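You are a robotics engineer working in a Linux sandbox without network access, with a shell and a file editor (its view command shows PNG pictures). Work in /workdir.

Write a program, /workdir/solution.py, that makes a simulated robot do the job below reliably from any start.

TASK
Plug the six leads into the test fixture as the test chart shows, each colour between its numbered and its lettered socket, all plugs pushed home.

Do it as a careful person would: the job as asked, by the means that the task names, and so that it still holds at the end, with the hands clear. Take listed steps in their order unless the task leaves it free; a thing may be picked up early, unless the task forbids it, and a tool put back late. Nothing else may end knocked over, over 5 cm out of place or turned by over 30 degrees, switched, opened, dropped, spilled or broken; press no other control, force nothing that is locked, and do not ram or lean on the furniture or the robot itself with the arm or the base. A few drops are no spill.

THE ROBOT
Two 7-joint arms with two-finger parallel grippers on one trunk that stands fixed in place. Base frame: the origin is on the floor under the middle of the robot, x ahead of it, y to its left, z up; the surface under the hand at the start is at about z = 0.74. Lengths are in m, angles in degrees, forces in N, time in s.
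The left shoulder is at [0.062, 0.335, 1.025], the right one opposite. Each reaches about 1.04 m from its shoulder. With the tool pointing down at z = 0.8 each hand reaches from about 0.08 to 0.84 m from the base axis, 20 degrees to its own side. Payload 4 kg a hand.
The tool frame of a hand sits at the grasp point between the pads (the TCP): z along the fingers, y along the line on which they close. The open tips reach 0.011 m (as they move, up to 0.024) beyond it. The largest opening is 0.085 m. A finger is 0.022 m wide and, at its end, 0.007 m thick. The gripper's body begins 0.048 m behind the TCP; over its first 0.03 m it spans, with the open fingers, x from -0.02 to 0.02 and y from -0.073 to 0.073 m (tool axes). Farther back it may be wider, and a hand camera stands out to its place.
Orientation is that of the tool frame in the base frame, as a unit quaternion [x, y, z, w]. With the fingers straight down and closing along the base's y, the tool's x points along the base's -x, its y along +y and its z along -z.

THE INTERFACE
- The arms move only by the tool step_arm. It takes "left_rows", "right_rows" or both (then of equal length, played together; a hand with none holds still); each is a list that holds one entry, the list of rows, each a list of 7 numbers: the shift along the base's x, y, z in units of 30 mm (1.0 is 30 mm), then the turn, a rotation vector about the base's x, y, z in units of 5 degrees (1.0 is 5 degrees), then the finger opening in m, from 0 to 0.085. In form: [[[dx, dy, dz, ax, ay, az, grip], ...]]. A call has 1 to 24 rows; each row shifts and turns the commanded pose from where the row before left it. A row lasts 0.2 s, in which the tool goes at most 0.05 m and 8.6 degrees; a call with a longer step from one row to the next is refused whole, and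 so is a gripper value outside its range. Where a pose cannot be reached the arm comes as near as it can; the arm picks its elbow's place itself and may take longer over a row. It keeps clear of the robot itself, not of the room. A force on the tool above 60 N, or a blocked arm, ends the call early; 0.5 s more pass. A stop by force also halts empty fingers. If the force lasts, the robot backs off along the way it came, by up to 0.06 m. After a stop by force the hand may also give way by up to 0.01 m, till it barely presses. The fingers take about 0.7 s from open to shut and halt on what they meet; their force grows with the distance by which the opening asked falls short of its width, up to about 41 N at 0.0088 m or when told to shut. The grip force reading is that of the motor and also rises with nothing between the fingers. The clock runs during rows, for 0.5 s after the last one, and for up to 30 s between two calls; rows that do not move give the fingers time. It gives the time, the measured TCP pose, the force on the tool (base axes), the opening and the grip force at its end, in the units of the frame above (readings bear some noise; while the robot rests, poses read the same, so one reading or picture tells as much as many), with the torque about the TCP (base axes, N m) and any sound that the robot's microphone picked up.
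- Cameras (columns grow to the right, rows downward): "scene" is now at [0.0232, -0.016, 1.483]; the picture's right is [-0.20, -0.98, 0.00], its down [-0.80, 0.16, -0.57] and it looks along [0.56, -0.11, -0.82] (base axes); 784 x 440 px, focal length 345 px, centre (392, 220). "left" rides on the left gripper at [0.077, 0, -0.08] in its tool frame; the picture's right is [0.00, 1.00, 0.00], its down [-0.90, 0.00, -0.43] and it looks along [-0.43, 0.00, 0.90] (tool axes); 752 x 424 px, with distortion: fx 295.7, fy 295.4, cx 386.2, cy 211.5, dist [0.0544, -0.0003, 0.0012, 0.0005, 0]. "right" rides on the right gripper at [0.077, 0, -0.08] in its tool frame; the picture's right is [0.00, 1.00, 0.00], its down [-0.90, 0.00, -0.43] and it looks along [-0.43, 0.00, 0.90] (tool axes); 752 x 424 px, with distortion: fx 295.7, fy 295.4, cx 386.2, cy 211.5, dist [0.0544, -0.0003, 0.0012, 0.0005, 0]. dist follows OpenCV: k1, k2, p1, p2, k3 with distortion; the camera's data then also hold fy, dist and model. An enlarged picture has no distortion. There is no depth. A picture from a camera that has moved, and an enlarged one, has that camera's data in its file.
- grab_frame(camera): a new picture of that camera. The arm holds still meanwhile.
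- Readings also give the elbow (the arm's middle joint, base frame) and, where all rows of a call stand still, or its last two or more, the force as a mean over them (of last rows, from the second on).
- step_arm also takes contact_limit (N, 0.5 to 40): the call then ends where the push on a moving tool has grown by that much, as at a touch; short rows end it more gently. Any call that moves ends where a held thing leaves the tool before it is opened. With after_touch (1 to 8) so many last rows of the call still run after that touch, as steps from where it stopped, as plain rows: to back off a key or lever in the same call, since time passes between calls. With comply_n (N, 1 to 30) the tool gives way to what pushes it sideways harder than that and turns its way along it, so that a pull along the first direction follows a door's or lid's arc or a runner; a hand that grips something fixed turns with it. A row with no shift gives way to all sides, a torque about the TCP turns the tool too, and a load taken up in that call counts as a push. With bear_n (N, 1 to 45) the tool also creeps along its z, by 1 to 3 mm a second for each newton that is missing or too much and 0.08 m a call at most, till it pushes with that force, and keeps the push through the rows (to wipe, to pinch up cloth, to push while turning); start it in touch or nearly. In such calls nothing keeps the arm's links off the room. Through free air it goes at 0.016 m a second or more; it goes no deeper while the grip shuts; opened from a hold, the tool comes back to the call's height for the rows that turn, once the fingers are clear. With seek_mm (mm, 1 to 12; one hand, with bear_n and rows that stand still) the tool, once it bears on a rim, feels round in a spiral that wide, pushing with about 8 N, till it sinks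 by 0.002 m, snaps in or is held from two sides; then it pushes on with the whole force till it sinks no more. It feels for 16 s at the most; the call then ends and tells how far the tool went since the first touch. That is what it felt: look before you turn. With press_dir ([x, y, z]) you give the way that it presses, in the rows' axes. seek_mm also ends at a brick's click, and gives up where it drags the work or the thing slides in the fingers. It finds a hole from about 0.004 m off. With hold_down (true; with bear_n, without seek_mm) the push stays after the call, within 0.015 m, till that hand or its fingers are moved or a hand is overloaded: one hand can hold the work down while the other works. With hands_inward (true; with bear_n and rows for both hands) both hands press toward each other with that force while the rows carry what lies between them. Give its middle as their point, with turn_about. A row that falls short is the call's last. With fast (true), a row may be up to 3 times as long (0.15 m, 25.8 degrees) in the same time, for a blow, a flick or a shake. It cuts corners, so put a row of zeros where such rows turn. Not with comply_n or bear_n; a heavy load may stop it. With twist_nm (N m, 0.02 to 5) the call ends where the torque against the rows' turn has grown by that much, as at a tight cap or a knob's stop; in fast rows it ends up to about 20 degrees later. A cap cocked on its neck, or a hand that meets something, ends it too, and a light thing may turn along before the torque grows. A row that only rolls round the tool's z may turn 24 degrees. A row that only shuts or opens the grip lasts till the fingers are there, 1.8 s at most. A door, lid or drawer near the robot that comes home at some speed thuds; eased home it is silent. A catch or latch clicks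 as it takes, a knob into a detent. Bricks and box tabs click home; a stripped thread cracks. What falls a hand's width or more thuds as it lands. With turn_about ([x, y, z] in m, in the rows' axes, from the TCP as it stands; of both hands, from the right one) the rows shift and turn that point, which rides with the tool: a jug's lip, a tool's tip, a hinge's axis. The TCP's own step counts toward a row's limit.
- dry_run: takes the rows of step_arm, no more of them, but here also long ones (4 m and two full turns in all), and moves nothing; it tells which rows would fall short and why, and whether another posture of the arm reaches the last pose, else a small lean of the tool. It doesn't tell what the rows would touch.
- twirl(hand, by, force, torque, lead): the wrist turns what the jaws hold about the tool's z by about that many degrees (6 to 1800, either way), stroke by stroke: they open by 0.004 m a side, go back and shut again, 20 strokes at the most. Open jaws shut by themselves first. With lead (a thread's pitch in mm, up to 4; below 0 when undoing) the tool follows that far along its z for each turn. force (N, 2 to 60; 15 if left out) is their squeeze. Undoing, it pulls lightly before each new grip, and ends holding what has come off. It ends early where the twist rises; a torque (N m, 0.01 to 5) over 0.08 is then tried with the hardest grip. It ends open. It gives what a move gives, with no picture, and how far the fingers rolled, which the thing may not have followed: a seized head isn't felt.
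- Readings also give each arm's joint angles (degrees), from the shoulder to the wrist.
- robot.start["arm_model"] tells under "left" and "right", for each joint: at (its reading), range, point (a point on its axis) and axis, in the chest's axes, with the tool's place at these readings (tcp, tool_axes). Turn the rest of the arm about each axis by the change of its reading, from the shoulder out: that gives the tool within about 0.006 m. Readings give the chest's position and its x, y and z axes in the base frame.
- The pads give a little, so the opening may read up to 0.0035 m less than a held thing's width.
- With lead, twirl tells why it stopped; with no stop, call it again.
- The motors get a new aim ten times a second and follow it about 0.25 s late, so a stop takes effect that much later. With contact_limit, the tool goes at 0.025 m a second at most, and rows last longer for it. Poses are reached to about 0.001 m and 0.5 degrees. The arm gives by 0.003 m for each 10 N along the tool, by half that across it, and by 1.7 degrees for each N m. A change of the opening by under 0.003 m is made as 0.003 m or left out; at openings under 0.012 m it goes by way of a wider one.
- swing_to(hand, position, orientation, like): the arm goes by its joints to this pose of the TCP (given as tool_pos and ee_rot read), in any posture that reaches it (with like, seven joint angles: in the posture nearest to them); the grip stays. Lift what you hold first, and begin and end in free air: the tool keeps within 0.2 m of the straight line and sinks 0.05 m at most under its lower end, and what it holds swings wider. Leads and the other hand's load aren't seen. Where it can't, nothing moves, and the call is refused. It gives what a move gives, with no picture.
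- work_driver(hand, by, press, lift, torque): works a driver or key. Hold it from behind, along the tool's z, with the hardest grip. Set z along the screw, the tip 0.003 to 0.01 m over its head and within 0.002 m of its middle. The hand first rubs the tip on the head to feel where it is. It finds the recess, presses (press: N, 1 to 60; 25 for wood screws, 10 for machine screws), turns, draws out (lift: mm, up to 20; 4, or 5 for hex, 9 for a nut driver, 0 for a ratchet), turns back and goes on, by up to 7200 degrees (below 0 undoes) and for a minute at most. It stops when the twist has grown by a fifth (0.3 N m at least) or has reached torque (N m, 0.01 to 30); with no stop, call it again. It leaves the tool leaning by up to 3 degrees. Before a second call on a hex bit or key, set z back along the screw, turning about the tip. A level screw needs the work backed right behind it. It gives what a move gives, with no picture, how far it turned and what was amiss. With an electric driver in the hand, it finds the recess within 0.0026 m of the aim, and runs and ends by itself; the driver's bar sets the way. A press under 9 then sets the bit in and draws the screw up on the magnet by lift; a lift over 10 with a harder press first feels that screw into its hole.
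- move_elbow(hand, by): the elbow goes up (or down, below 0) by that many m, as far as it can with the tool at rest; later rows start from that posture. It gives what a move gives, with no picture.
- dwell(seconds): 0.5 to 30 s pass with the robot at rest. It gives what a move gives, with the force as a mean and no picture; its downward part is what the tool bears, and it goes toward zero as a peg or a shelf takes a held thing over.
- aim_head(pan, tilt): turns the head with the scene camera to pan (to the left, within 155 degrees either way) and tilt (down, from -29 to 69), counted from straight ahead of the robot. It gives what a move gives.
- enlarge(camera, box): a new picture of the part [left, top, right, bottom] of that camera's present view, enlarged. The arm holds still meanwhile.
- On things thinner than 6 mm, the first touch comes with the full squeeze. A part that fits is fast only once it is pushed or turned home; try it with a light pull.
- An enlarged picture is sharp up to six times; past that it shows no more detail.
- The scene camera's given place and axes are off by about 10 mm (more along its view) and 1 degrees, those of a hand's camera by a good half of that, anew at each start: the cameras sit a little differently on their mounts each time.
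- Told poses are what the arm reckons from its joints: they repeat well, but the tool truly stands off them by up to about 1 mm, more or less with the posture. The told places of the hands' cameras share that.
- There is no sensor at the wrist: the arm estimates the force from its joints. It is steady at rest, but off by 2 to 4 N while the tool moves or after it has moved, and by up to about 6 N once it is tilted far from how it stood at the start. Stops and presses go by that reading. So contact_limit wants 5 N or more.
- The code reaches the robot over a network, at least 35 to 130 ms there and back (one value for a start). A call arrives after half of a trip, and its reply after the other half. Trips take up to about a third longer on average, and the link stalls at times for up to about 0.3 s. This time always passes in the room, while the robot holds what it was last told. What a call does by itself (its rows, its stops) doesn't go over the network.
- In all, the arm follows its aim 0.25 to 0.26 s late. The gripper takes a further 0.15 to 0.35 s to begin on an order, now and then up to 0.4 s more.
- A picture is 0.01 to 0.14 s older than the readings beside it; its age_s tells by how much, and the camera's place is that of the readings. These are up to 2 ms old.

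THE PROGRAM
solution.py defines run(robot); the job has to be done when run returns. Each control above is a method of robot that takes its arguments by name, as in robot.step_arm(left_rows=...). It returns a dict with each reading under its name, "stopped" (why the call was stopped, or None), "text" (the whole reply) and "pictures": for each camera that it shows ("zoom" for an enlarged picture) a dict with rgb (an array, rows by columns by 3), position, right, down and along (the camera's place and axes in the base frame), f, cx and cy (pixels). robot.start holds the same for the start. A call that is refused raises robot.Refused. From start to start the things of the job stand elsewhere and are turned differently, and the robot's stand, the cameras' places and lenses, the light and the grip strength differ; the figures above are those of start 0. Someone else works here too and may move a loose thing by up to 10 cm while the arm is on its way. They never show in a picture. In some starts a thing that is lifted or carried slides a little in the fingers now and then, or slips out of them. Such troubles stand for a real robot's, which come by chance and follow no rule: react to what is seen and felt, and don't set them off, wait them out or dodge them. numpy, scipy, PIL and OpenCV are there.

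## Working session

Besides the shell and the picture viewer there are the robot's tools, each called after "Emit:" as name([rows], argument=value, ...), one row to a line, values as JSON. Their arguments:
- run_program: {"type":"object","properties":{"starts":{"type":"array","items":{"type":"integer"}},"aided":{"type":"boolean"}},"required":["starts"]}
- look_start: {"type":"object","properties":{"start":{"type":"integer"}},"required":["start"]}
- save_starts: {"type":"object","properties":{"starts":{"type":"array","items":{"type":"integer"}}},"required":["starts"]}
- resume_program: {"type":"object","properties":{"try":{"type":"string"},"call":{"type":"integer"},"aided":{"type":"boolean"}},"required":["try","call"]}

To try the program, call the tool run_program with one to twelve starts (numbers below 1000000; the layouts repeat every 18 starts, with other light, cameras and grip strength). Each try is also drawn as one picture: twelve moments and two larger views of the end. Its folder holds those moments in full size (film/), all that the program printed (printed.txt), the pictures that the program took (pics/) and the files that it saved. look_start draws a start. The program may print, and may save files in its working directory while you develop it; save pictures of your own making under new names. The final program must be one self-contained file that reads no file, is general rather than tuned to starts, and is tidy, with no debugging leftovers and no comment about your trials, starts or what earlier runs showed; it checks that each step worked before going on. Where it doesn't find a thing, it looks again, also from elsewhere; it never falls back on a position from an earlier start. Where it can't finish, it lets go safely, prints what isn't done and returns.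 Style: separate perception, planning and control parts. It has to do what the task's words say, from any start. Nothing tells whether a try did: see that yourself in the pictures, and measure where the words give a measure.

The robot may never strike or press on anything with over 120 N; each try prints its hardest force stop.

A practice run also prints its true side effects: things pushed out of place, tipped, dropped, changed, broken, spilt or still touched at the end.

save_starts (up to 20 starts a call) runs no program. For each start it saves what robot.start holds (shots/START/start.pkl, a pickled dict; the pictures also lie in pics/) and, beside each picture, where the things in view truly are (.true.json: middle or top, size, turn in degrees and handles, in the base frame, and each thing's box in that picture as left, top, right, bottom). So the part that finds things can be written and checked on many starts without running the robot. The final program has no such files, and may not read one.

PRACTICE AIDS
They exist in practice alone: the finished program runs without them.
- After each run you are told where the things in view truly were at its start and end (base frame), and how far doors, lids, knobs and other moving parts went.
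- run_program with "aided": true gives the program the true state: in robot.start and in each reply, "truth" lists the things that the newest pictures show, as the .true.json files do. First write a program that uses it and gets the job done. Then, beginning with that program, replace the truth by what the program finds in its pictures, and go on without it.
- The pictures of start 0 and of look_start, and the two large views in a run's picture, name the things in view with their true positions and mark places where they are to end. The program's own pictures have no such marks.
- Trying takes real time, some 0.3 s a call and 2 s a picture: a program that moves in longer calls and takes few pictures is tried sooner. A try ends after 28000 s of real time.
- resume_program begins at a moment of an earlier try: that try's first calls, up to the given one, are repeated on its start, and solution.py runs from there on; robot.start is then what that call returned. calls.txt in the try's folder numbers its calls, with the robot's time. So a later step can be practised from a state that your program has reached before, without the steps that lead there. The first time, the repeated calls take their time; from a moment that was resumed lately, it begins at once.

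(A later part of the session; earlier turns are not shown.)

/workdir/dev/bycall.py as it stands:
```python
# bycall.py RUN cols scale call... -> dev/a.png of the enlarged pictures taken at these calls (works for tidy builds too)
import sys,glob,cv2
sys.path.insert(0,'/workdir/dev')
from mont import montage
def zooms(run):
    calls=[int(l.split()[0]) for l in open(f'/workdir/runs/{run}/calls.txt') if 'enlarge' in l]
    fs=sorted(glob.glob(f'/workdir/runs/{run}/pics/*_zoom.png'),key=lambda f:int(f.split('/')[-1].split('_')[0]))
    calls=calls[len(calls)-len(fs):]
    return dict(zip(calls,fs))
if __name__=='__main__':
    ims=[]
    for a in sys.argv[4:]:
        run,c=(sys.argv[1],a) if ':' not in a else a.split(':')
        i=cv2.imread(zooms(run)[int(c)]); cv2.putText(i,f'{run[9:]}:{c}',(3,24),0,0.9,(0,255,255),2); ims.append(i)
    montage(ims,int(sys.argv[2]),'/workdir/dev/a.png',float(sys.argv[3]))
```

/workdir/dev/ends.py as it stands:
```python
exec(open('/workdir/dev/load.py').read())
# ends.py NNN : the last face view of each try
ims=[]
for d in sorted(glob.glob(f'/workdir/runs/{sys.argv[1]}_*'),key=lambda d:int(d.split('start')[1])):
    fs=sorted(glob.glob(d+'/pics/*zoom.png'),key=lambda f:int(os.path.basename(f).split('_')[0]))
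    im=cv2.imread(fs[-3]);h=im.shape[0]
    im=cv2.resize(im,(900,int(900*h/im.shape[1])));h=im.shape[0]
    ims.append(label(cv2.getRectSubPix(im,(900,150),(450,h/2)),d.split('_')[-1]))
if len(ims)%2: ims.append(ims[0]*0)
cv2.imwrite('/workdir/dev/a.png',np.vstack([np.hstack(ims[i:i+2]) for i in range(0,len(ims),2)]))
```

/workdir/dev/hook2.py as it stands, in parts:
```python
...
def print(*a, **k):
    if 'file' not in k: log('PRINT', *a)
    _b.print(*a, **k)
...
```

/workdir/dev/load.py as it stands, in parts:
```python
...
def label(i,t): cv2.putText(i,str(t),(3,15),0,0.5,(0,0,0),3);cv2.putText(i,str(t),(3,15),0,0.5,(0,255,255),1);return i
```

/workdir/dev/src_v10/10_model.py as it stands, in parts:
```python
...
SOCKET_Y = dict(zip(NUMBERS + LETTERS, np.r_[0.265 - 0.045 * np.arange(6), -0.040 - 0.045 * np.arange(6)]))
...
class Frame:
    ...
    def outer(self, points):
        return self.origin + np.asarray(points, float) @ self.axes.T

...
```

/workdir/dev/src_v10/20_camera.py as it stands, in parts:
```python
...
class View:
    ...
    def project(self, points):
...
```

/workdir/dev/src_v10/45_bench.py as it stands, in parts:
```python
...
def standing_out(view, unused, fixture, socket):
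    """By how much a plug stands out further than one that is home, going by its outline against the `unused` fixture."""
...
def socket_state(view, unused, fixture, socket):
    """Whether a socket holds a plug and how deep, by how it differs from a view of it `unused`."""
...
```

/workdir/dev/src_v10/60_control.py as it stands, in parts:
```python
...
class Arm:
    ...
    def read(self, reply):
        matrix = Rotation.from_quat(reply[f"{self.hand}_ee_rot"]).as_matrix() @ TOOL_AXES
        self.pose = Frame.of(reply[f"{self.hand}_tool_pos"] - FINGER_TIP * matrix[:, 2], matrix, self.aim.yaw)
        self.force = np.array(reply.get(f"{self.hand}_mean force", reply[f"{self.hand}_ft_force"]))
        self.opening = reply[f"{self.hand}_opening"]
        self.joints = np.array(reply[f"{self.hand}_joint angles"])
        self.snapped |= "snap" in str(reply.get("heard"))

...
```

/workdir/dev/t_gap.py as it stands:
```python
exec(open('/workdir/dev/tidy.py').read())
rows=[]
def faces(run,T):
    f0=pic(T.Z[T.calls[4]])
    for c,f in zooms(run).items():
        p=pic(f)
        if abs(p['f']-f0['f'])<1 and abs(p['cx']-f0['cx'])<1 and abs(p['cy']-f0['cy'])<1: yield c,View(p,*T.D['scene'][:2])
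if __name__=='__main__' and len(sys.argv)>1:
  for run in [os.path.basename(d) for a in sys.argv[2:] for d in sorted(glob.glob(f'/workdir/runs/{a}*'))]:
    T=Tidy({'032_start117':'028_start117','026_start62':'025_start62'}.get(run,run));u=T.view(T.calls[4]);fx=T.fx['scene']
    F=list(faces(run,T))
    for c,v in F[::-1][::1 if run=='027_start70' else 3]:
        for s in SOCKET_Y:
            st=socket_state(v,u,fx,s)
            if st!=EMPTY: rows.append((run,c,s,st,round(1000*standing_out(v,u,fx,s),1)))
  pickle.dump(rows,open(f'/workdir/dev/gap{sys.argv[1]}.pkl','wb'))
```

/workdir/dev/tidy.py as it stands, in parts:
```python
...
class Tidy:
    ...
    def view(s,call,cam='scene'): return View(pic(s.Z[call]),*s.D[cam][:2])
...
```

Emit:
run_program(starts=[210,211,212,213,214,215,217,219,224,225,228,231], aided=false)

```text
start 210: the program ran to its end; ended at 1518 s after 802 calls; force stops 0; side effects: none; picture: runs/036_start210/film.png
truly, at the start (base frame, m): red test lead middle [0.479, 0.257, 0.744]; red two-pin plug middle [0.594, 0.363, 0.746], turned -61.0 degrees; red barrel plug middle [0.622, 0.312, 0.746], turned -61.0 degrees; white test lead middle [0.459, 0.238, 0.744]; white two-pin plug middle [0.611, 0.234, 0.747], turned -107.0 degrees; white barrel plug middle [0.604, 0.176, 0.746], turned -103.0 degrees; orange test lead middle [0.442, -0.017, 0.743]; orange two-pin plug middle [0.578, 0.058, 0.746], turned -72.0 degrees; orange barrel plug middle [0.596, 0.001, 0.746], turned -72.0 degrees; yellow test lead middle [0.454, -0.116, 0.743]; yellow two-pin plug middle [0.594, -0.05, 0.746], turned -74.0 degrees; yellow barrel plug middle [0.608, -0.108, 0.746], turned -77.0 degrees; black test lead middle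 [0.42, -0.162, 0.744]; black two-pin plug middle [0.576, -0.148, 0.747], turned -92.0 degrees; black barrel plug middle [0.567, -0.203, 0.746], turned -100.0 degrees; blue test lead middle [0.409, -0.241, 0.743]
truly, at the end (base frame, m): red test lead middle [0.544, -0.049, 0.766]; red two-pin plug middle [0.664, 0.12, 0.79], turned -90.0 degrees; red barrel plug middle [0.662, -0.23, 0.789], turned -91.0 degrees; white test lead middle [0.53, 0.049, 0.758]; white two-pin plug middle [0.664, 0.165, 0.79], turned -90.0 degrees; white barrel plug middle [0.663, -0.095, 0.79], turned -90.0 degrees; orange test lead middle [0.528, -0.061, 0.759]; orange two-pin plug middle [0.663, 0.03, 0.79], turned -89.0 degrees; orange barrel plug middle [0.663, -0.185, 0.79], turned -91.0 degrees; yellow test lead middle [0.54, 0.088, 0.759]; yellow two-pin plug middle [0.664, 0.255, 0.79], turned -89.0 degrees; yellow barrel plug middle [0.662, -0.05, 0.79], turned -91.0 degrees; black test lead middle [0.561, -0.091, 0.768]; black two-pin plug middle [0.664, 0.075, 0.79], turned -90.0 degrees; black barrel plug middle [0.662, -0.274, 0.79], turned -92.0 degrees; blue test lead middle [0.562, 0.008, 0.772]
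All twelve plugs are home.

start 211: the program ran to its end; ended at 1561 s after 862 calls; force stops 0; side effects: none; picture: runs/036_start211/film.png
truly, at the start (base frame, m): red test lead middle [0.281, 0.149, 0.742]; red two-pin plug middle [0.413, 0.23, 0.746], turned -70.0 degrees; red barrel plug middle [0.433, 0.174, 0.746], turned -70.0 degrees; white test lead middle [0.366, 0.205, 0.746]; white two-pin plug middle [0.517, 0.183, 0.746], turned -108.0 degrees; white barrel plug middle [0.497, 0.126, 0.746], turned -108.0 degrees; orange test lead middle [0.308, 0.031, 0.744]; orange two-pin plug middle [0.441, 0.076, 0.746], turned -94.0 degrees; orange barrel plug middle [0.475, 0.004, 0.747], turned -93.0 degrees; yellow test lead middle [0.364, -0.01, 0.743]; yellow two-pin plug middle [0.514, -0.045, 0.746], turned -116.0 degrees; yellow barrel plug middle [0.489, -0.1, 0.746], turned -111.0 degrees; black test lead middle [0.307, -0.252, 0.744]; black two-pin plug middle [0.427, -0.153, 0.746], turned -63.0 degrees; black barrel plug middle [0.455, -0.205, 0.747], turned -66.0 degrees; blue test lead middle [0.313, -0.234, 0.744]
truly, at the end (base frame, m): red test lead middle [0.442, -0.054, 0.765]; red two-pin plug middle [0.564, 0.12, 0.79], turned -90.0 degrees; red barrel plug middle [0.562, -0.23, 0.79], turned -91.0 degrees; white test lead middle [0.43, 0.034, 0.756]; white two-pin plug middle [0.564, 0.165, 0.79], turned -90.0 degrees; white barrel plug middle [0.563, -0.095, 0.79], turned -91.0 degrees; orange test lead middle [0.423, -0.075, 0.758]; orange two-pin plug middle [0.564, 0.03, 0.79], turned -90.0 degrees; orange barrel plug middle [0.563, -0.185, 0.79], turned -90.0 degrees; yellow test lead middle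 [0.466, 0.071, 0.768]; yellow two-pin plug middle [0.563, 0.254, 0.79], turned -87.0 degrees; yellow barrel plug middle [0.563, -0.05, 0.79], turned -89.0 degrees; black test lead middle [0.46, -0.063, 0.768]; black two-pin plug middle [0.564, 0.075, 0.79], turned -90.0 degrees; black barrel plug middle [0.563, -0.275, 0.79], turned -92.0 degrees; blue test lead middle [0.452, 0.024, 0.77]
blue two-pin plug: the fingers shut to 0.0 mm
blue two-pin plug: the arm cannot follow the way to it
blue two-pin plug: something holds the left hand back
blue two-pin plug: the fingers shut to 0.0 mm
blue two-pin plug: the fingers shut to 0.0 mm
blue two-pin plug: the fingers shut to 0.0 mm
blue two-pin plug: the fingers shut to 0.0 mm
blue two-pin plug: the fingers shut to 0.0 mm
All twelve plugs are home.

start 212: the program ran to its end; ended at 1153 s after 634 calls; force stops 0; side effects: none; picture: runs/036_start212/film.png
truly, at the start (base frame, m): red test lead middle [0.363, 0.294, 0.742]; red two-pin plug middle [0.517, 0.317, 0.746], turned -93.0 degrees; red barrel plug middle [0.513, 0.257, 0.746], turned -93.0 degrees; white test lead middle [0.474, 0.207, 0.743]; white two-pin plug middle [0.629, 0.211, 0.746], turned -100.0 degrees; white barrel plug middle [0.618, 0.152, 0.746], turned -100.0 degrees; orange test lead middle [0.476, 0.068, 0.743]; orange two-pin plug middle [0.631, 0.06, 0.746], turned -104.0 degrees; orange barrel plug middle [0.616, 0.002, 0.746], turned -104.0 degrees; yellow test lead middle [0.441, -0.132, 0.743]; yellow two-pin plug middle [0.581, -0.064, 0.746], turned -76.0 degrees; yellow barrel plug middle [0.596, -0.123, 0.746], turned -76.0 degrees; black test lead middle [0.429, -0.236, 0.743]; black two-pin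 plug middle [0.569, -0.17, 0.746], turned -73.0 degrees; black barrel plug middle [0.582, -0.226, 0.746], turned -84.0 degrees; blue test lead middle [0.457, -0.293, 0.743]
truly, at the end (base frame, m): red test lead middle [0.542, -0.052, 0.767]; red two-pin plug middle [0.664, 0.12, 0.79], turned -90.0 degrees; red barrel plug middle [0.662, -0.23, 0.79], turned -91.0 degrees; white test lead middle [0.531, 0.047, 0.759]; white two-pin plug middle [0.664, 0.165, 0.79], turned -90.0 degrees; white barrel plug middle [0.663, -0.095, 0.79], turned -90.0 degrees; orange test lead middle [0.539, -0.04, 0.759]; orange two-pin plug middle [0.664, 0.03, 0.79], turned -90.0 degrees; orange barrel plug middle [0.663, -0.185, 0.79], turned -91.0 degrees; yellow test lead middle [0.547, 0.068, 0.763]; yellow two-pin plug middle [0.664, 0.255, 0.79], turned -90.0 degrees; yellow barrel plug middle [0.662, -0.051, 0.789], turned -88.0 degrees; black test lead middle [0.574, -0.076, 0.776]; black two-pin plug middle [0.664, 0.075, 0.79], turned -90.0 degrees; black barrel plug middle [0.663, -0.274, 0.79], turned -92.0 degrees; blue test lead middle [0.581, 0.016, 0.796]
All twelve plugs are home.

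start 213: the program ran to its end; ended at 1151 s after 616 calls; force stops 0; side effects: none; picture: runs/036_start213/film.png
truly, at the start (base frame, m): red test lead middle [0.395, 0.33, 0.743]; red two-pin plug middle [0.54, 0.273, 0.746], turned -122.0 degrees; red barrel plug middle [0.507, 0.223, 0.746], turned -122.0 degrees; white test lead middle [0.424, 0.153, 0.743]; white two-pin plug middle [0.58, 0.157, 0.746], turned -100.0 degrees; white barrel plug middle [0.569, 0.098, 0.746], turned -100.0 degrees; orange test lead middle [0.419, 0.028, 0.743]; orange two-pin plug middle [0.571, 0.056, 0.746], turned -91.0 degrees; orange barrel plug middle [0.57, -0.004, 0.746], turned -91.0 degrees; yellow test lead middle [0.424, -0.156, 0.744]; yellow two-pin plug middle [0.566, -0.092, 0.746], turned -75.0 degrees; yellow barrel plug middle [0.578, -0.149, 0.746], turned -76.0 degrees; black test lead middle [0.386, -0.181, 0.744]; black two-pin plug middle [0.545, -0.209, 0.747], turned -107.0 degrees; black barrel plug middle [0.512, -0.26, 0.746], turned -106.0 degrees; blue test lead middle [0.427, -0.304, 0.743]
truly, at the end (base frame, m): red test lead middle [0.493, -0.104, 0.765]; red two-pin plug middle [0.614, 0.07, 0.79], turned -90.0 degrees; red barrel plug middle [0.613, -0.28, 0.79], turned -91.0 degrees; white test lead middle [0.478, -0.025, 0.76]; white two-pin plug middle [0.614, 0.115, 0.79], turned -90.0 degrees; white barrel plug middle [0.613, -0.145, 0.79], turned -90.0 degrees; orange test lead middle [0.488, -0.085, 0.761]; orange two-pin plug middle [0.614, -0.02, 0.79], turned -90.0 degrees; orange barrel plug middle [0.613, -0.235, 0.79], turned -90.0 degrees; yellow test lead middle [0.498, 0.016, 0.763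]; yellow two-pin plug middle [0.614, 0.205, 0.79], turned -90.0 degrees; yellow barrel plug middle [0.613, -0.1, 0.79], turned -90.0 degrees; black test lead middle [0.493, -0.149, 0.764]; black two-pin plug middle [0.614, 0.025, 0.79], turned -90.0 degrees; black barrel plug middle [0.613, -0.325, 0.79], turned -91.0 degrees; blue test lead middle [0.492, -0.017, 0.767]
All twelve plugs are home.

start 214: the program ran to its end; ended at 1091 s after 580 calls; force stops 0; side effects: none; picture: runs/036_start214/film.png
truly, at the start (base frame, m): red test lead middle [0.415, 0.403, 0.743]; red two-pin plug middle [0.543, 0.46, 0.746], turned -88.0 degrees; red barrel plug middle [0.579, 0.416, 0.746], turned -80.0 degrees; white test lead middle [0.416, 0.34, 0.743]; white two-pin plug middle [0.569, 0.34, 0.746], turned -99.0 degrees; white barrel plug middle [0.564, 0.29, 0.746], turned -99.0 degrees; orange test lead middle [0.395, 0.193, 0.743]; orange two-pin plug middle [0.549, 0.21, 0.746], turned -95.0 degrees; orange barrel plug middle [0.543, 0.15, 0.746], turned -95.0 degrees; yellow test lead middle [0.402, 0.015, 0.743]; yellow two-pin plug middle [0.539, 0.057, 0.746], turned -67.0 degrees; yellow barrel plug middle [0.562, 0.001, 0.746], turned -67.0 degrees; black test lead middle [0.305, 0.009, 0.742]; black two-pin plug middle [0.458, 0.033, 0.746], turned -92.0 degrees; black barrel plug middle [0.455, -0.027, 0.746], turned -92.0 degrees; blue test lead middle [0.362, -0.22, 0.743]
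truly, at the end (base frame, m): red test lead middle [0.502, 0.063, 0.772]; red two-pin plug middle [0.614, 0.22, 0.79], turned -90.0 degrees; red barrel plug middle [0.613, -0.13, 0.791], turned -93.0 degrees; white test lead middle [0.512, 0.12, 0.764]; white two-pin plug middle [0.614, 0.265, 0.79], turned -89.0 degrees; white barrel plug middle [0.612, 0.005, 0.79], turned -90.0 degrees; orange test lead middle [0.477, 0.044, 0.757]; orange two-pin plug middle [0.614, 0.13, 0.79], turned -90.0 degrees; orange barrel plug middle [0.613, -0.085, 0.79], turned -91.0 degrees; yellow test lead middle [0.49, 0.193, 0.757]; yellow two-pin plug middle [0.614, 0.355, 0.79], turned -90.0 degrees; yellow barrel plug middle [0.613, 0.05, 0.79], turned -90.0 degrees; black test lead middle [0.495, -0.003, 0.761]; black two-pin plug middle [0.614, 0.175, 0.79], turned -90.0 degrees; black barrel plug middle [0.613, -0.175, 0.79], turned -91.0 degrees; blue test lead middle [0.493, 0.136, 0.765]
All twelve plugs are home.

start 215: the program ran to its end; ended at 1139 s after 601 calls; force stops 0; side effects: none; picture: runs/036_start215/film.png
truly, at the start (base frame, m): red test lead middle [0.312, 0.258, 0.742]; red two-pin plug middle [0.465, 0.287, 0.746], turned -91.0 degrees; red barrel plug middle [0.464, 0.227, 0.746], turned -91.0 degrees; white test lead middle [0.397, 0.145, 0.744]; white two-pin plug middle [0.524, 0.221, 0.746], turned -77.0 degrees; white barrel plug middle [0.555, 0.168, 0.746], turned -78.0 degrees; orange test lead middle [0.403, 0.094, 0.743]; orange two-pin plug middle [0.569, 0.103, 0.746], turned -94.0 degrees; orange barrel plug middle [0.538, 0.056, 0.746], turned -93.0 degrees; yellow test lead middle [0.4, -0.024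, 0.743]; yellow two-pin plug middle [0.555, -0.012, 0.746], turned -97.0 degrees; yellow barrel plug middle [0.547, -0.072, 0.746], turned -97.0 degrees; black test lead middle [0.398, -0.19, 0.743]; black two-pin plug middle [0.534, -0.115, 0.746], turned -72.0 degrees; black barrel plug middle [0.552, -0.173, 0.746], turned -72.0 degrees; blue test lead middle [0.45, -0.344, 0.743]
truly, at the end (base frame, m): red test lead middle [0.493, -0.004, 0.765]; red two-pin plug middle [0.614, 0.17, 0.79], turned -90.0 degrees; red barrel plug middle [0.612, -0.18, 0.79], turned -91.0 degrees; white test lead middle [0.486, 0.093, 0.758]; white two-pin plug middle [0.614, 0.215, 0.79], turned -90.0 degrees; white barrel plug middle [0.613, -0.045, 0.79], turned 90.0 degrees; orange test lead middle [0.476, -0.009, 0.757]; orange two-pin plug middle [0.614, 0.08, 0.79], turned -90.0 degrees; orange barrel plug middle [0.612, -0.135, 0.79], turned -91.0 degrees; yellow test lead middle [0.489, 0.136, 0.759]; yellow two-pin plug middle [0.614, 0.305, 0.79], turned -90.0 degrees; yellow barrel plug middle [0.613, 0.0, 0.79], turned -90.0 degrees; black test lead middle [0.499, -0.06, 0.76]; black two-pin plug middle [0.614, 0.125, 0.79], turned -90.0 degrees; black barrel plug middle [0.613, -0.225, 0.79], turned -91.0 degrees; blue test lead middle [0.493, 0.084, 0.766]
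All twelve plugs are home.

start 217: the program ran to its end; ended at 1099 s after 615 calls; force stops 0; side effects: none; picture: runs/036_start217/film.png
truly, at the start (base frame, m): red test lead middle [0.412, 0.348, 0.743]; red two-pin plug middle [0.565, 0.318, 0.746], turned -112.0 degrees; red barrel plug middle [0.541, 0.263, 0.746], turned -112.0 degrees; white test lead middle [0.396, 0.157, 0.743]; white two-pin plug middle [0.547, 0.196, 0.746], turned -86.0 degrees; white barrel plug middle [0.549, 0.136, 0.746], turned -86.0 degrees; orange test lead middle [0.426, 0.012, 0.743]; orange two-pin plug middle [0.576, 0.053, 0.746], turned -86.0 degrees; orange barrel plug middle [0.58, -0.007, 0.746], turned -86.0 degrees; yellow test lead middle [0.432, -0.102, 0.743]; yellow two-pin plug middle [0.576, -0.046, 0.746], turned -80.0 degrees; yellow barrel plug middle [0.587, -0.105, 0.746], turned -82.0 degrees; black test lead middle [0.417, -0.164, 0.743]; black two-pin plug middle [0.571, -0.174, 0.746], turned -100.0 degrees; black barrel plug middle [0.557, -0.233, 0.746], turned -109.0 degrees; blue test lead middle [0.454, -0.249, 0.744]
truly, at the end (base frame, m): red test lead middle [0.543, -0.053, 0.766]; red two-pin plug middle [0.664, 0.12, 0.79], turned -90.0 degrees; red barrel plug middle [0.663, -0.23, 0.79], turned -91.0 degrees; white test lead middle [0.531, 0.053, 0.76]; white two-pin plug middle [0.664, 0.165, 0.79], turned -90.0 degrees; white barrel plug middle [0.663, -0.095, 0.79], turned -90.0 degrees; orange test lead middle [0.523, -0.076, 0.758]; orange two-pin plug middle [0.664, 0.03, 0.79], turned -89.0 degrees; orange barrel plug middle [0.662, -0.185, 0.79], turned -91.0 degrees; yellow test lead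 middle [0.536, 0.089, 0.761]; yellow two-pin plug middle [0.664, 0.255, 0.79], turned -90.0 degrees; yellow barrel plug middle [0.662, -0.05, 0.79], turned -90.0 degrees; black test lead middle [0.545, -0.1, 0.759]; black two-pin plug middle [0.664, 0.075, 0.79], turned -90.0 degrees; black barrel plug middle [0.663, -0.275, 0.789], turned -91.0 degrees; blue test lead middle [0.543, 0.033, 0.766]
All twelve plugs are home.

start 219: the program ran to its end; ended at 1167 s after 617 calls; force stops 0; side effects: none; picture: runs/036_start219/film.png
truly, at the start (base frame, m): red test lead middle [0.274, 0.308, 0.744]; red two-pin plug middle [0.407, 0.403, 0.746], turned -63.0 degrees; red barrel plug middle [0.412, 0.347, 0.746], turned -59.0 degrees; white test lead middle [0.341, 0.263, 0.743]; white two-pin plug middle [0.49, 0.301, 0.746], turned -87.0 degrees; white barrel plug middle [0.496, 0.241, 0.746], turned -91.0 degrees; orange test lead middle [0.317, 0.215, 0.744]; orange two-pin plug middle [0.466, 0.176, 0.746], turned -113.0 degrees; orange barrel plug middle [0.445, 0.126, 0.746], turned -119.0 degrees; yellow test lead middle [0.344, 0.009, 0.743]; yellow two-pin plug middle [0.486, 0.073, 0.746], turned -77.0 degrees; yellow barrel plug middle [0.499, 0.014, 0.746], turned -77.0 degrees; black test lead middle [0.328, -0.134, 0.744]; black two-pin plug middle [0.47, -0.073, 0.746], turned -82.0 degrees; black barrel plug middle [0.484, -0.131, 0.746], turned -82.0 degrees; blue test lead middle [0.331, -0.186, 0.744]
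truly, at the end (base frame, m): red test lead middle [0.459, 0.071, 0.78]; red two-pin plug middle [0.564, 0.22, 0.79], turned -90.0 degrees; red barrel plug middle [0.562, -0.13, 0.79], turned -91.0 degrees; white test lead middle [0.463, 0.112, 0.78]; white two-pin plug middle [0.564, 0.265, 0.79], turned -90.0 degrees; white barrel plug middle [0.563, 0.005, 0.79], turned -90.0 degrees; orange test lead middle [0.425, 0.031, 0.757]; orange two-pin plug middle [0.564, 0.13, 0.79], turned -90.0 degrees; orange barrel plug middle [0.563, -0.085, 0.79], turned -91.0 degrees; yellow test lead middle [0.458, 0.176, 0.774]; yellow two-pin plug middle [0.564, 0.355, 0.79], turned -89.0 degrees; yellow barrel plug middle [0.563, 0.05, 0.789], turned -90.0 degrees; black test lead middle [0.446, -0.004, 0.761]; black two-pin plug middle [0.564, 0.175, 0.79], turned -90.0 degrees; black barrel plug middle [0.563, -0.175, 0.79], turned -90.0 degrees; blue test lead middle [0.443, 0.133, 0.766]
All twelve plugs are home.

start 224: the program ran to its end; ended at 1173 s after 617 calls; force stops 0; side effects: none; picture: runs/036_start224/film.png
truly, at the start (base frame, m): red test lead middle [0.416, 0.25, 0.743]; red two-pin plug middle [0.571, 0.246, 0.746], turned -102.0 degrees; red barrel plug middle [0.557, 0.188, 0.746], turned -102.0 degrees; white test lead middle [0.388, 0.133, 0.743]; white two-pin plug middle [0.543, 0.13, 0.746], turned -102.0 degrees; white barrel plug middle [0.53, 0.072, 0.746], turned -102.0 degrees; orange test lead middle [0.392, -0.093, 0.745]; orange two-pin plug middle [0.525, -0.004, 0.746], turned -67.0 degrees; orange barrel plug middle [0.535, -0.055, 0.746], turned -69.0 degrees; yellow test lead middle [0.377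, -0.109, 0.743]; yellow two-pin plug middle [0.535, -0.13, 0.746], turned -105.0 degrees; yellow barrel plug middle [0.507, -0.184, 0.746], turned -102.0 degrees; black test lead middle [0.431, -0.28, 0.743]; black two-pin plug middle [0.578, -0.229, 0.746], turned -82.0 degrees; black barrel plug middle [0.586, -0.289, 0.746], turned -82.0 degrees; blue test lead middle [0.399, -0.45, 0.743]
truly, at the end (base frame, m): red test lead middle [0.492, -0.153, 0.768]; red two-pin plug middle [0.614, 0.02, 0.79], turned -90.0 degrees; red barrel plug middle [0.612, -0.33, 0.79], turned -91.0 degrees; white test lead middle [0.48, -0.058, 0.76]; white two-pin plug middle [0.614, 0.065, 0.79], turned -90.0 degrees; white barrel plug middle [0.613, -0.195, 0.79], turned -91.0 degrees; orange test lead middle [0.502, -0.134, 0.764]; orange two-pin plug middle [0.614, -0.07, 0.79], turned -90.0 degrees; orange barrel plug middle [0.613, -0.285, 0.79], turned -91.0 degrees; yellow test lead middle [0.508, -0.039, 0.765]; yellow two-pin plug middle [0.614, 0.154, 0.79], turned -89.0 degrees; yellow barrel plug middle [0.613, -0.15, 0.79], turned -89.0 degrees; black test lead middle [0.493, -0.201, 0.764]; black two-pin plug middle [0.614, -0.025, 0.79], turned -90.0 degrees; black barrel plug middle [0.612, -0.375, 0.79], turned -91.0 degrees; blue test lead middle [0.493, -0.068, 0.768]
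All twelve plugs are home.

start 225: the program ran to its end; ended at 1590 s after 837 calls; force stops 0; side effects: none; picture: runs/036_start225/film.png
truly, at the start (base frame, m): red test lead middle [0.424, 0.472, 0.743]; red two-pin plug middle [0.576, 0.439, 0.746], turned -113.0 degrees; red barrel plug middle [0.551, 0.384, 0.746], turned -113.0 degrees; white test lead middle [0.418, 0.209, 0.743]; white two-pin plug middle [0.551, 0.289, 0.746], turned -70.0 degrees; white barrel plug middle [0.571, 0.233, 0.746], turned -70.0 degrees; orange test lead middle [0.4, 0.101, 0.743]; orange two-pin plug middle [0.532, 0.183, 0.746], turned -69.0 degrees; orange barrel plug middle [0.552, 0.126, 0.746], turned -69.0 degrees; yellow test lead middle [0.412, -0.05, 0.744]; yellow two-pin plug middle [0.53, 0.046, 0.746], turned -68.0 degrees; yellow barrel plug middle [0.564, -0.004, 0.746], turned -61.0 degrees; black test lead middle [0.368, -0.034, 0.745]; black two-pin plug middle [0.522, -0.081, 0.747], turned -109.0 degrees; black barrel plug middle [0.485, -0.124, 0.747], turned -124.0 degrees; blue test lead middle [0.393, -0.171, 0.743]
truly, at the end (base frame, m): red test lead middle [0.493, 0.047, 0.765]; red two-pin plug middle [0.613, 0.22, 0.79], turned -90.0 degrees; red barrel plug middle [0.613, -0.13, 0.789], turned -91.0 degrees; white test lead middle [0.485, 0.155, 0.759]; white two-pin plug middle [0.614, 0.265, 0.79], turned -90.0 degrees; white barrel plug middle [0.612, 0.005, 0.79], turned -92.0 degrees; orange test lead middle [0.502, 0.062, 0.764]; orange two-pin plug middle [0.614, 0.13, 0.79], turned -90.0 degrees; orange barrel plug middle [0.613, -0.085, 0.79], turned -91.0 degrees; yellow test lead middle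 [0.517, 0.165, 0.764]; yellow two-pin plug middle [0.614, 0.355, 0.79], turned -89.0 degrees; yellow barrel plug middle [0.613, 0.05, 0.79], turned -89.0 degrees; black test lead middle [0.522, 0.043, 0.765]; black two-pin plug middle [0.614, 0.175, 0.79], turned -90.0 degrees; black barrel plug middle [0.613, -0.174, 0.79], turned -93.0 degrees; blue test lead middle [0.518, 0.102, 0.775]
All twelve plugs are home.

start 228: the program ran to its end; ended at 1207 s after 642 calls; force stops 0; side effects: none; picture: runs/036_start228/film.png
truly, at the start (base frame, m): red test lead middle [0.479, 0.257, 0.744]; red two-pin plug middle [0.594, 0.363, 0.746], turned -61.0 degrees; red barrel plug middle [0.622, 0.312, 0.746], turned -61.0 degrees; white test lead middle [0.459, 0.238, 0.744]; white two-pin plug middle [0.611, 0.234, 0.747], turned -107.0 degrees; white barrel plug middle [0.604, 0.175, 0.746], turned -103.0 degrees; orange test lead middle [0.442, -0.017, 0.743]; orange two-pin plug middle [0.578, 0.058, 0.746], turned -72.0 degrees; orange barrel plug middle [0.596, 0.001, 0.746], turned -72.0 degrees; yellow test lead middle [0.454, -0.116, 0.743]; yellow two-pin plug middle [0.594, -0.05, 0.746], turned -74.0 degrees; yellow barrel plug middle [0.608, -0.108, 0.746], turned -77.0 degrees; black test lead middle [0.42, -0.162, 0.744]; black two-pin plug middle [0.576, -0.149, 0.747], turned -92.0 degrees; black barrel plug middle [0.567, -0.204, 0.746], turned -100.0 degrees; blue test lead middle [0.409, -0.242, 0.743]
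truly, at the end (base frame, m): red test lead middle [0.542, -0.054, 0.768]; red two-pin plug middle [0.664, 0.12, 0.79], turned -90.0 degrees; red barrel plug middle [0.663, -0.23, 0.79], turned -90.0 degrees; white test lead middle [0.531, 0.052, 0.758]; white two-pin plug middle [0.664, 0.165, 0.79], turned -90.0 degrees; white barrel plug middle [0.662, -0.095, 0.79], turned -90.0 degrees; orange test lead middle [0.527, -0.054, 0.758]; orange two-pin plug middle [0.664, 0.03, 0.79], turned -90.0 degrees; orange barrel plug middle [0.663, -0.185, 0.79], turned -91.0 degrees; yellow test lead middle [0.537, 0.087, 0.76]; yellow two-pin plug middle [0.663, 0.255, 0.79], turned -90.0 degrees; yellow barrel plug middle [0.663, -0.05, 0.79], turned -90.0 degrees; black test lead middle [0.552, -0.084, 0.764]; black two-pin plug middle [0.664, 0.075, 0.79], turned -90.0 degrees; black barrel plug middle [0.662, -0.274, 0.79], turned -93.0 degrees; blue test lead middle [0.564, 0.011, 0.769]
All twelve plugs are home.

start 231: the program ran to its end; ended at 1033 s after 564 calls; force stops 0; side effects: none; picture: runs/036_start231/film.png
truly, at the start (base frame, m): red test lead middle [0.395, 0.33, 0.743]; red two-pin plug middle [0.54, 0.273, 0.746], turned -122.0 degrees; red barrel plug middle [0.507, 0.223, 0.746], turned -122.0 degrees; white test lead middle [0.424, 0.153, 0.743]; white two-pin plug middle [0.58, 0.157, 0.746], turned -100.0 degrees; white barrel plug middle [0.569, 0.098, 0.746], turned -100.0 degrees; orange test lead middle [0.419, 0.028, 0.743]; orange two-pin plug middle [0.571, 0.056, 0.746], turned -91.0 degrees; orange barrel plug middle [0.57, -0.004, 0.746], turned -91.0 degrees; yellow test lead middle [0.424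, -0.156, 0.744]; yellow two-pin plug middle [0.566, -0.092, 0.746], turned -75.0 degrees; yellow barrel plug middle [0.578, -0.149, 0.746], turned -76.0 degrees; black test lead middle [0.386, -0.181, 0.744]; black two-pin plug middle [0.545, -0.209, 0.747], turned -107.0 degrees; black barrel plug middle [0.512, -0.26, 0.746], turned -106.0 degrees; blue test lead middle [0.427, -0.303, 0.743]
truly, at the end (base frame, m): red test lead middle [0.493, -0.103, 0.765]; red two-pin plug middle [0.614, 0.07, 0.79], turned -90.0 degrees; red barrel plug middle [0.612, -0.28, 0.79], turned -90.0 degrees; white test lead middle [0.488, 0.003, 0.76]; white two-pin plug middle [0.614, 0.115, 0.79], turned -90.0 degrees; white barrel plug middle [0.613, -0.145, 0.79], turned -91.0 degrees; orange test lead middle [0.475, -0.119, 0.756]; orange two-pin plug middle [0.614, -0.02, 0.79], turned -90.0 degrees; orange barrel plug middle [0.613, -0.235, 0.79], turned -91.0 degrees; yellow test lead middle [0.512, 0.001, 0.765]; yellow two-pin plug middle [0.614, 0.205, 0.79], turned -90.0 degrees; yellow barrel plug middle [0.612, -0.1, 0.79], turned -89.0 degrees; black test lead middle [0.509, -0.131, 0.765]; black two-pin plug middle [0.614, 0.025, 0.79], turned -90.0 degrees; black barrel plug middle [0.612, -0.324, 0.789], turned -92.0 degrees; blue test lead middle [0.492, -0.017, 0.766]
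All twelve plugs are home.
```

```bash
cd /workdir; python3 dev/ends.py 036
cat > dev/t_enddepth.py <<'E'
import sys
args=sys.argv[1:]; sys.argv=sys.argv[:1]
exec(open('/workdir/dev/tidy.py').read())
for run in [os.path.basename(d) for a in args for d in sorted(glob.glob(f'/workdir/runs/{a}*'))]:
    T=Tidy(run);u=T.view(T.calls[4]);fx=T.fx['scene'];v=T.view(T.calls[-3])
    print(run,*[f"{s}:{socket_state(v,u,fx,s)[0]}{1000*standing_out(v,u,fx,s):+.1f}" for s in SOCKET_Y],flush=True)
E
cd dev; timeout 550 python3 t_enddepth.py 035 036
```

```text
035_start198 1:h+0.5 2:h+1.5 3:h+0.5 4:h+0.5 5:h+1.0 6:h+0.0 A:h+1.0 B:h+1.5 C:h+0.5 D:h+1.0 E:h+1.5 F:h+0.0
035_start199 1:h+0.5 2:h+1.5 3:h+0.5 4:h+0.5 5:h+0.5 6:h+0.5 A:h+1.0 B:h+0.5 C:h+0.5 D:h+1.0 E:h+0.0 F:h+1.5
035_start200 1:h+0.0 2:h+0.5 3:h+0.5 4:h+0.5 5:h+0.5 6:h+1.0 A:h+0.0 B:h+0.0 C:h+1.0 D:h+1.0 E:h+1.0 F:h+1.0
035_start201 1:h+0.5 2:h+0.5 3:h+0.5 4:h+0.5 5:h+2.0 6:h+0.5 A:h+0.5 B:h+1.0 C:h+0.5 D:h+1.5 E:h+1.5 F:h+1.0
035_start202 1:h+0.5 2:h+0.5 3:h+0.5 4:h+0.5 5:h+1.0 6:h+0.5 A:h+1.5 B:h+0.0 C:h+0.5 D:h+1.0 E:h+1.0 F:h-0.5
035_start203 1:h+0.5 2:h+0.5 3:h+0.5 4:h+0.5 5:h+1.0 6:h+0.5 A:h+1.5 B:h+1.0 C:h+1.0 D:h+1.0 E:h+2.0 F:h+2.0
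035_start204 1:h+1.0 2:h+0.5 3:h+0.5 4:h+2.0 5:h+1.0 6:h+2.0 A:h+1.0 B:h+0.5 C:h+1.5 D:h+1.0 E:h+1.0 F:h+0.5
035_start205 1:h+1.0 2:h+1.5 3:h+0.5 4:h+1.0 5:h+1.5 6:h+2.0 A:h+1.0 B:h-0.5 C:h+1.0 D:h+0.5 E:h+0.5 F:h+2.0
035_start206 1:h+1.0 2:h+1.0 3:h+0.5 4:h+0.5 5:h+0.5 6:h+1.0 A:h+1.0 B:h+0.5 C:h+0.5 D:h+0.5 E:h+1.0 F:h+0.5
035_start207 1:h+0.5 2:h+0.5 3:h+0.5 4:h+0.5 5:h+0.5 6:h+0.5 A:h+1.0 B:h+1.0 C:h+1.0 D:h+0.5 E:h+1.5 F:h+1.5
035_start208 1:h+0.5 2:h+1.0 3:h+0.5 4:h+0.5 5:h+0.5 6:h+0.5 A:h+1.5 B:h+0.5 C:h+0.5 D:h+0.5 E:h+1.0 F:h+0.0
035_start209 1:h+0.0 2:h+0.5 3:h+0.0 4:h+0.0 5:h+1.0 6:h+0.0 A:h+0.5 B:h+0.5 C:h+0.5 D:h+0.5 E:h+0.5 F:h+0.0
036_start210 1:h+0.5 2:h+0.5 3:h+0.5 4:h+0.5 5:h+0.0 6:h+2.0 A:h+1.5 B:h+0.5 C:h+0.5 D:h+0.0 E:h+2.0 F:h+1.5
036_start211 1:h+1.0 2:h+0.5 3:h+0.5 4:h+0.5 5:h+0.5 6:h+0.5 A:h+0.5 B:h+0.5 C:h+1.5 D:h+0.5 E:h+1.5 F:h-1.0
036_start212 1:h+0.5 2:h+0.5 3:h+0.0 4:h+0.5 5:h+1.0 6:h+0.5 A:h+2.0 B:h+0.0 C:h+0.5 D:h+0.5 E:h+1.0 F:h+0.0
036_start213 1:h+0.5 2:h+0.5 3:h+0.5 4:h+0.5 5:h+0.5 6:h+0.5 A:h+0.0 B:h+0.5 C:h+1.0 D:h+0.0 E:h+0.0 F:h-0.5
036_start214 1:h+0.5 2:h+0.5 3:h+0.5 4:h+0.5 5:h+0.5 6:h+0.5 A:h+0.5 B:h+1.0 C:h+1.0 D:h+0.5 E:h+0.5 F:h+1.5
036_start215 1:h+0.5 2:h+0.5 3:h+0.5 4:h+0.5 5:h+0.5 6:h+0.5 A:h+0.5 B:h+0.0 C:h+0.5 D:h+1.5 E:h+1.0 F:h+1.0
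036_start217 1:h+0.5 2:h+0.5 3:h+0.5 4:h+0.5 5:h+0.5 6:h+0.5 A:h+1.0 B:h-0.5 C:h+0.0 D:h+1.5 E:h+0.5 F:h+1.5
036_start219 1:h+1.0 2:h+1.0 3:h+1.0 4:h+1.0 5:h+0.5 6:h+1.0 A:h+1.0 B:h+0.5 C:h+1.0 D:h+0.5 E:h+1.0 F:h+0.5
036_start224 1:h+0.5 2:h+0.5 3:h+0.5 4:h+0.5 5:h+0.5 6:h+0.5 A:h+0.5 B:h+0.5 C:h+1.0 D:h+0.5 E:h+1.0 F:h+1.0
036_start225 1:h+1.0 2:h+0.5 3:h+1.0 4:h+1.5 5:h+1.0 6:h+1.0 A:h+0.5 B:h+1.0 C:h+1.0 D:h+0.0 E:h+1.5 F:h+0.5
036_start228 1:h+1.5 2:h+2.0 3:h+1.0 4:h+1.0 5:h+0.5 6:h+0.5 A:h+0.5 B:h+1.0 C:h+1.0 D:h+1.0 E:h+0.5 F:h+1.5
036_start231 1:h+0.5 2:h+1.5 3:h+0.5 4:h+1.0 5:h+1.0 6:h+0.5 A:h+2.0 B:h+0.5 C:h+1.0 D:h+1.5 E:h+1.0 F:h+0.0
```

View /workdir/dev/a.png

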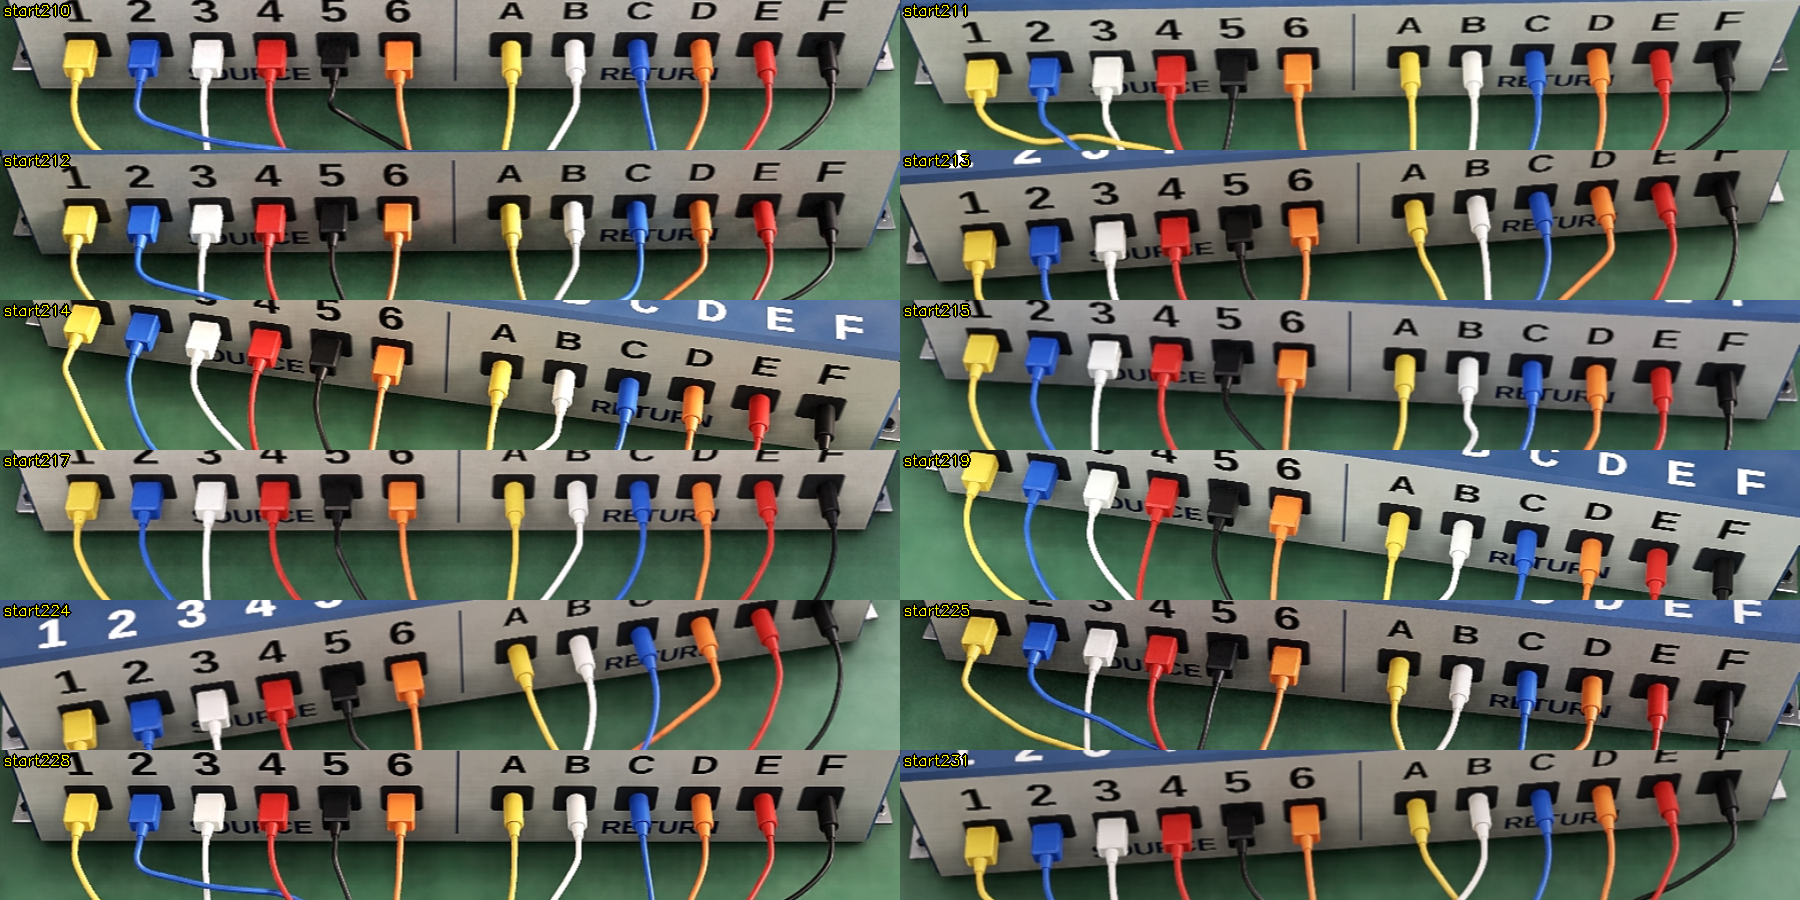

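View /workdir/runs/036_start211/film.png

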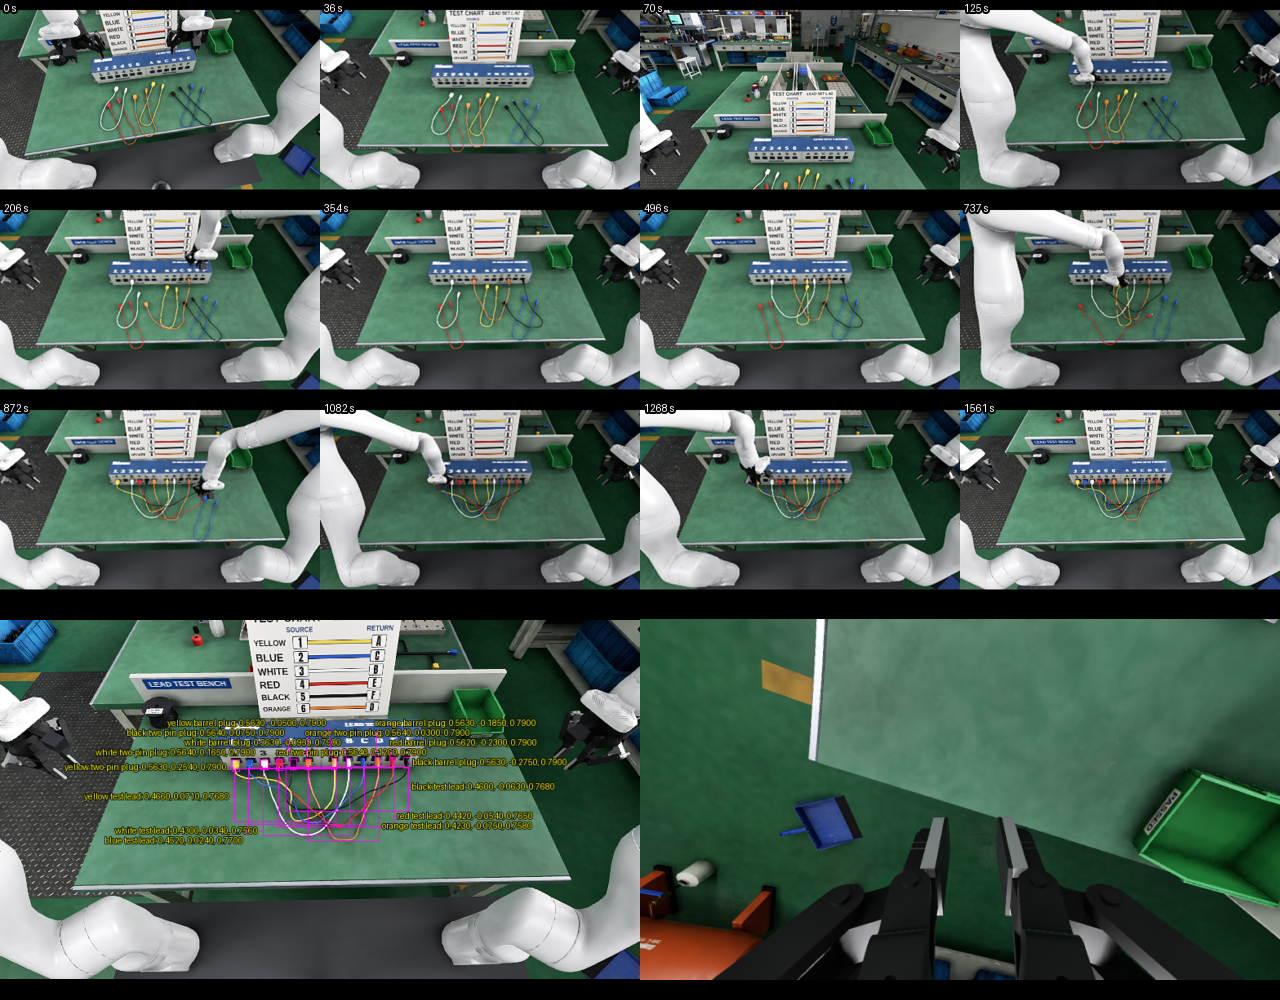

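```bash
cd /workdir/dev; cat > t_faces.py <<'E'
import sys
args=sys.argv[1:]; sys.argv=sys.argv[:1]
exec(open('/workdir/dev/t_gap.py').read())
run,sock,out=args[0],args[1],args[2]
T=Tidy(run);u=T.view(T.calls[4]);fx=T.fx['scene'];F=list(faces(run,T));ims=[]
for c,v in F[-int(args[3]):]:
    x,y=v.project(fx.outer([-0.02,SOCKET_Y[sock],-0.015]))
    im=cv2.resize(cv2.getRectSubPix(bgr(v.rgb),(150,130),(float(x),float(y))),(360,312),interpolation=cv2.INTER_CUBIC)
    ims.append(label(im,f'{c} {socket_state(v,u,fx,sock)}'))
while len(ims)%5: ims.append(ims[0]*0)
cv2.imwrite(out,np.vstack([np.hstack(ims[i:i+5]) for i in range(0,len(ims),5)]))
E
python3 t_faces.py 036_start211 2 a.png 15; python3 t_faces.py 035_start201 E b.png 15; grep -c . ../runs/036_start211/calls.txt; sed -n 1,3p ../runs/036_start211/calls.txt | cut -c1-200; grep -il -E "thud|slip|left the tool|leaves" ../runs/03[56]_*/calls.txt ../runs/03[56]_*/printed.txt; ls ../runs/036_start211
```

```text
862
1 2.5 s swing_to
2 5.5 s swing_to
3 6.8 s aim_head
calls.txt
film
film.png
pics
printed.txt
solution.py
tidy.pkl
```

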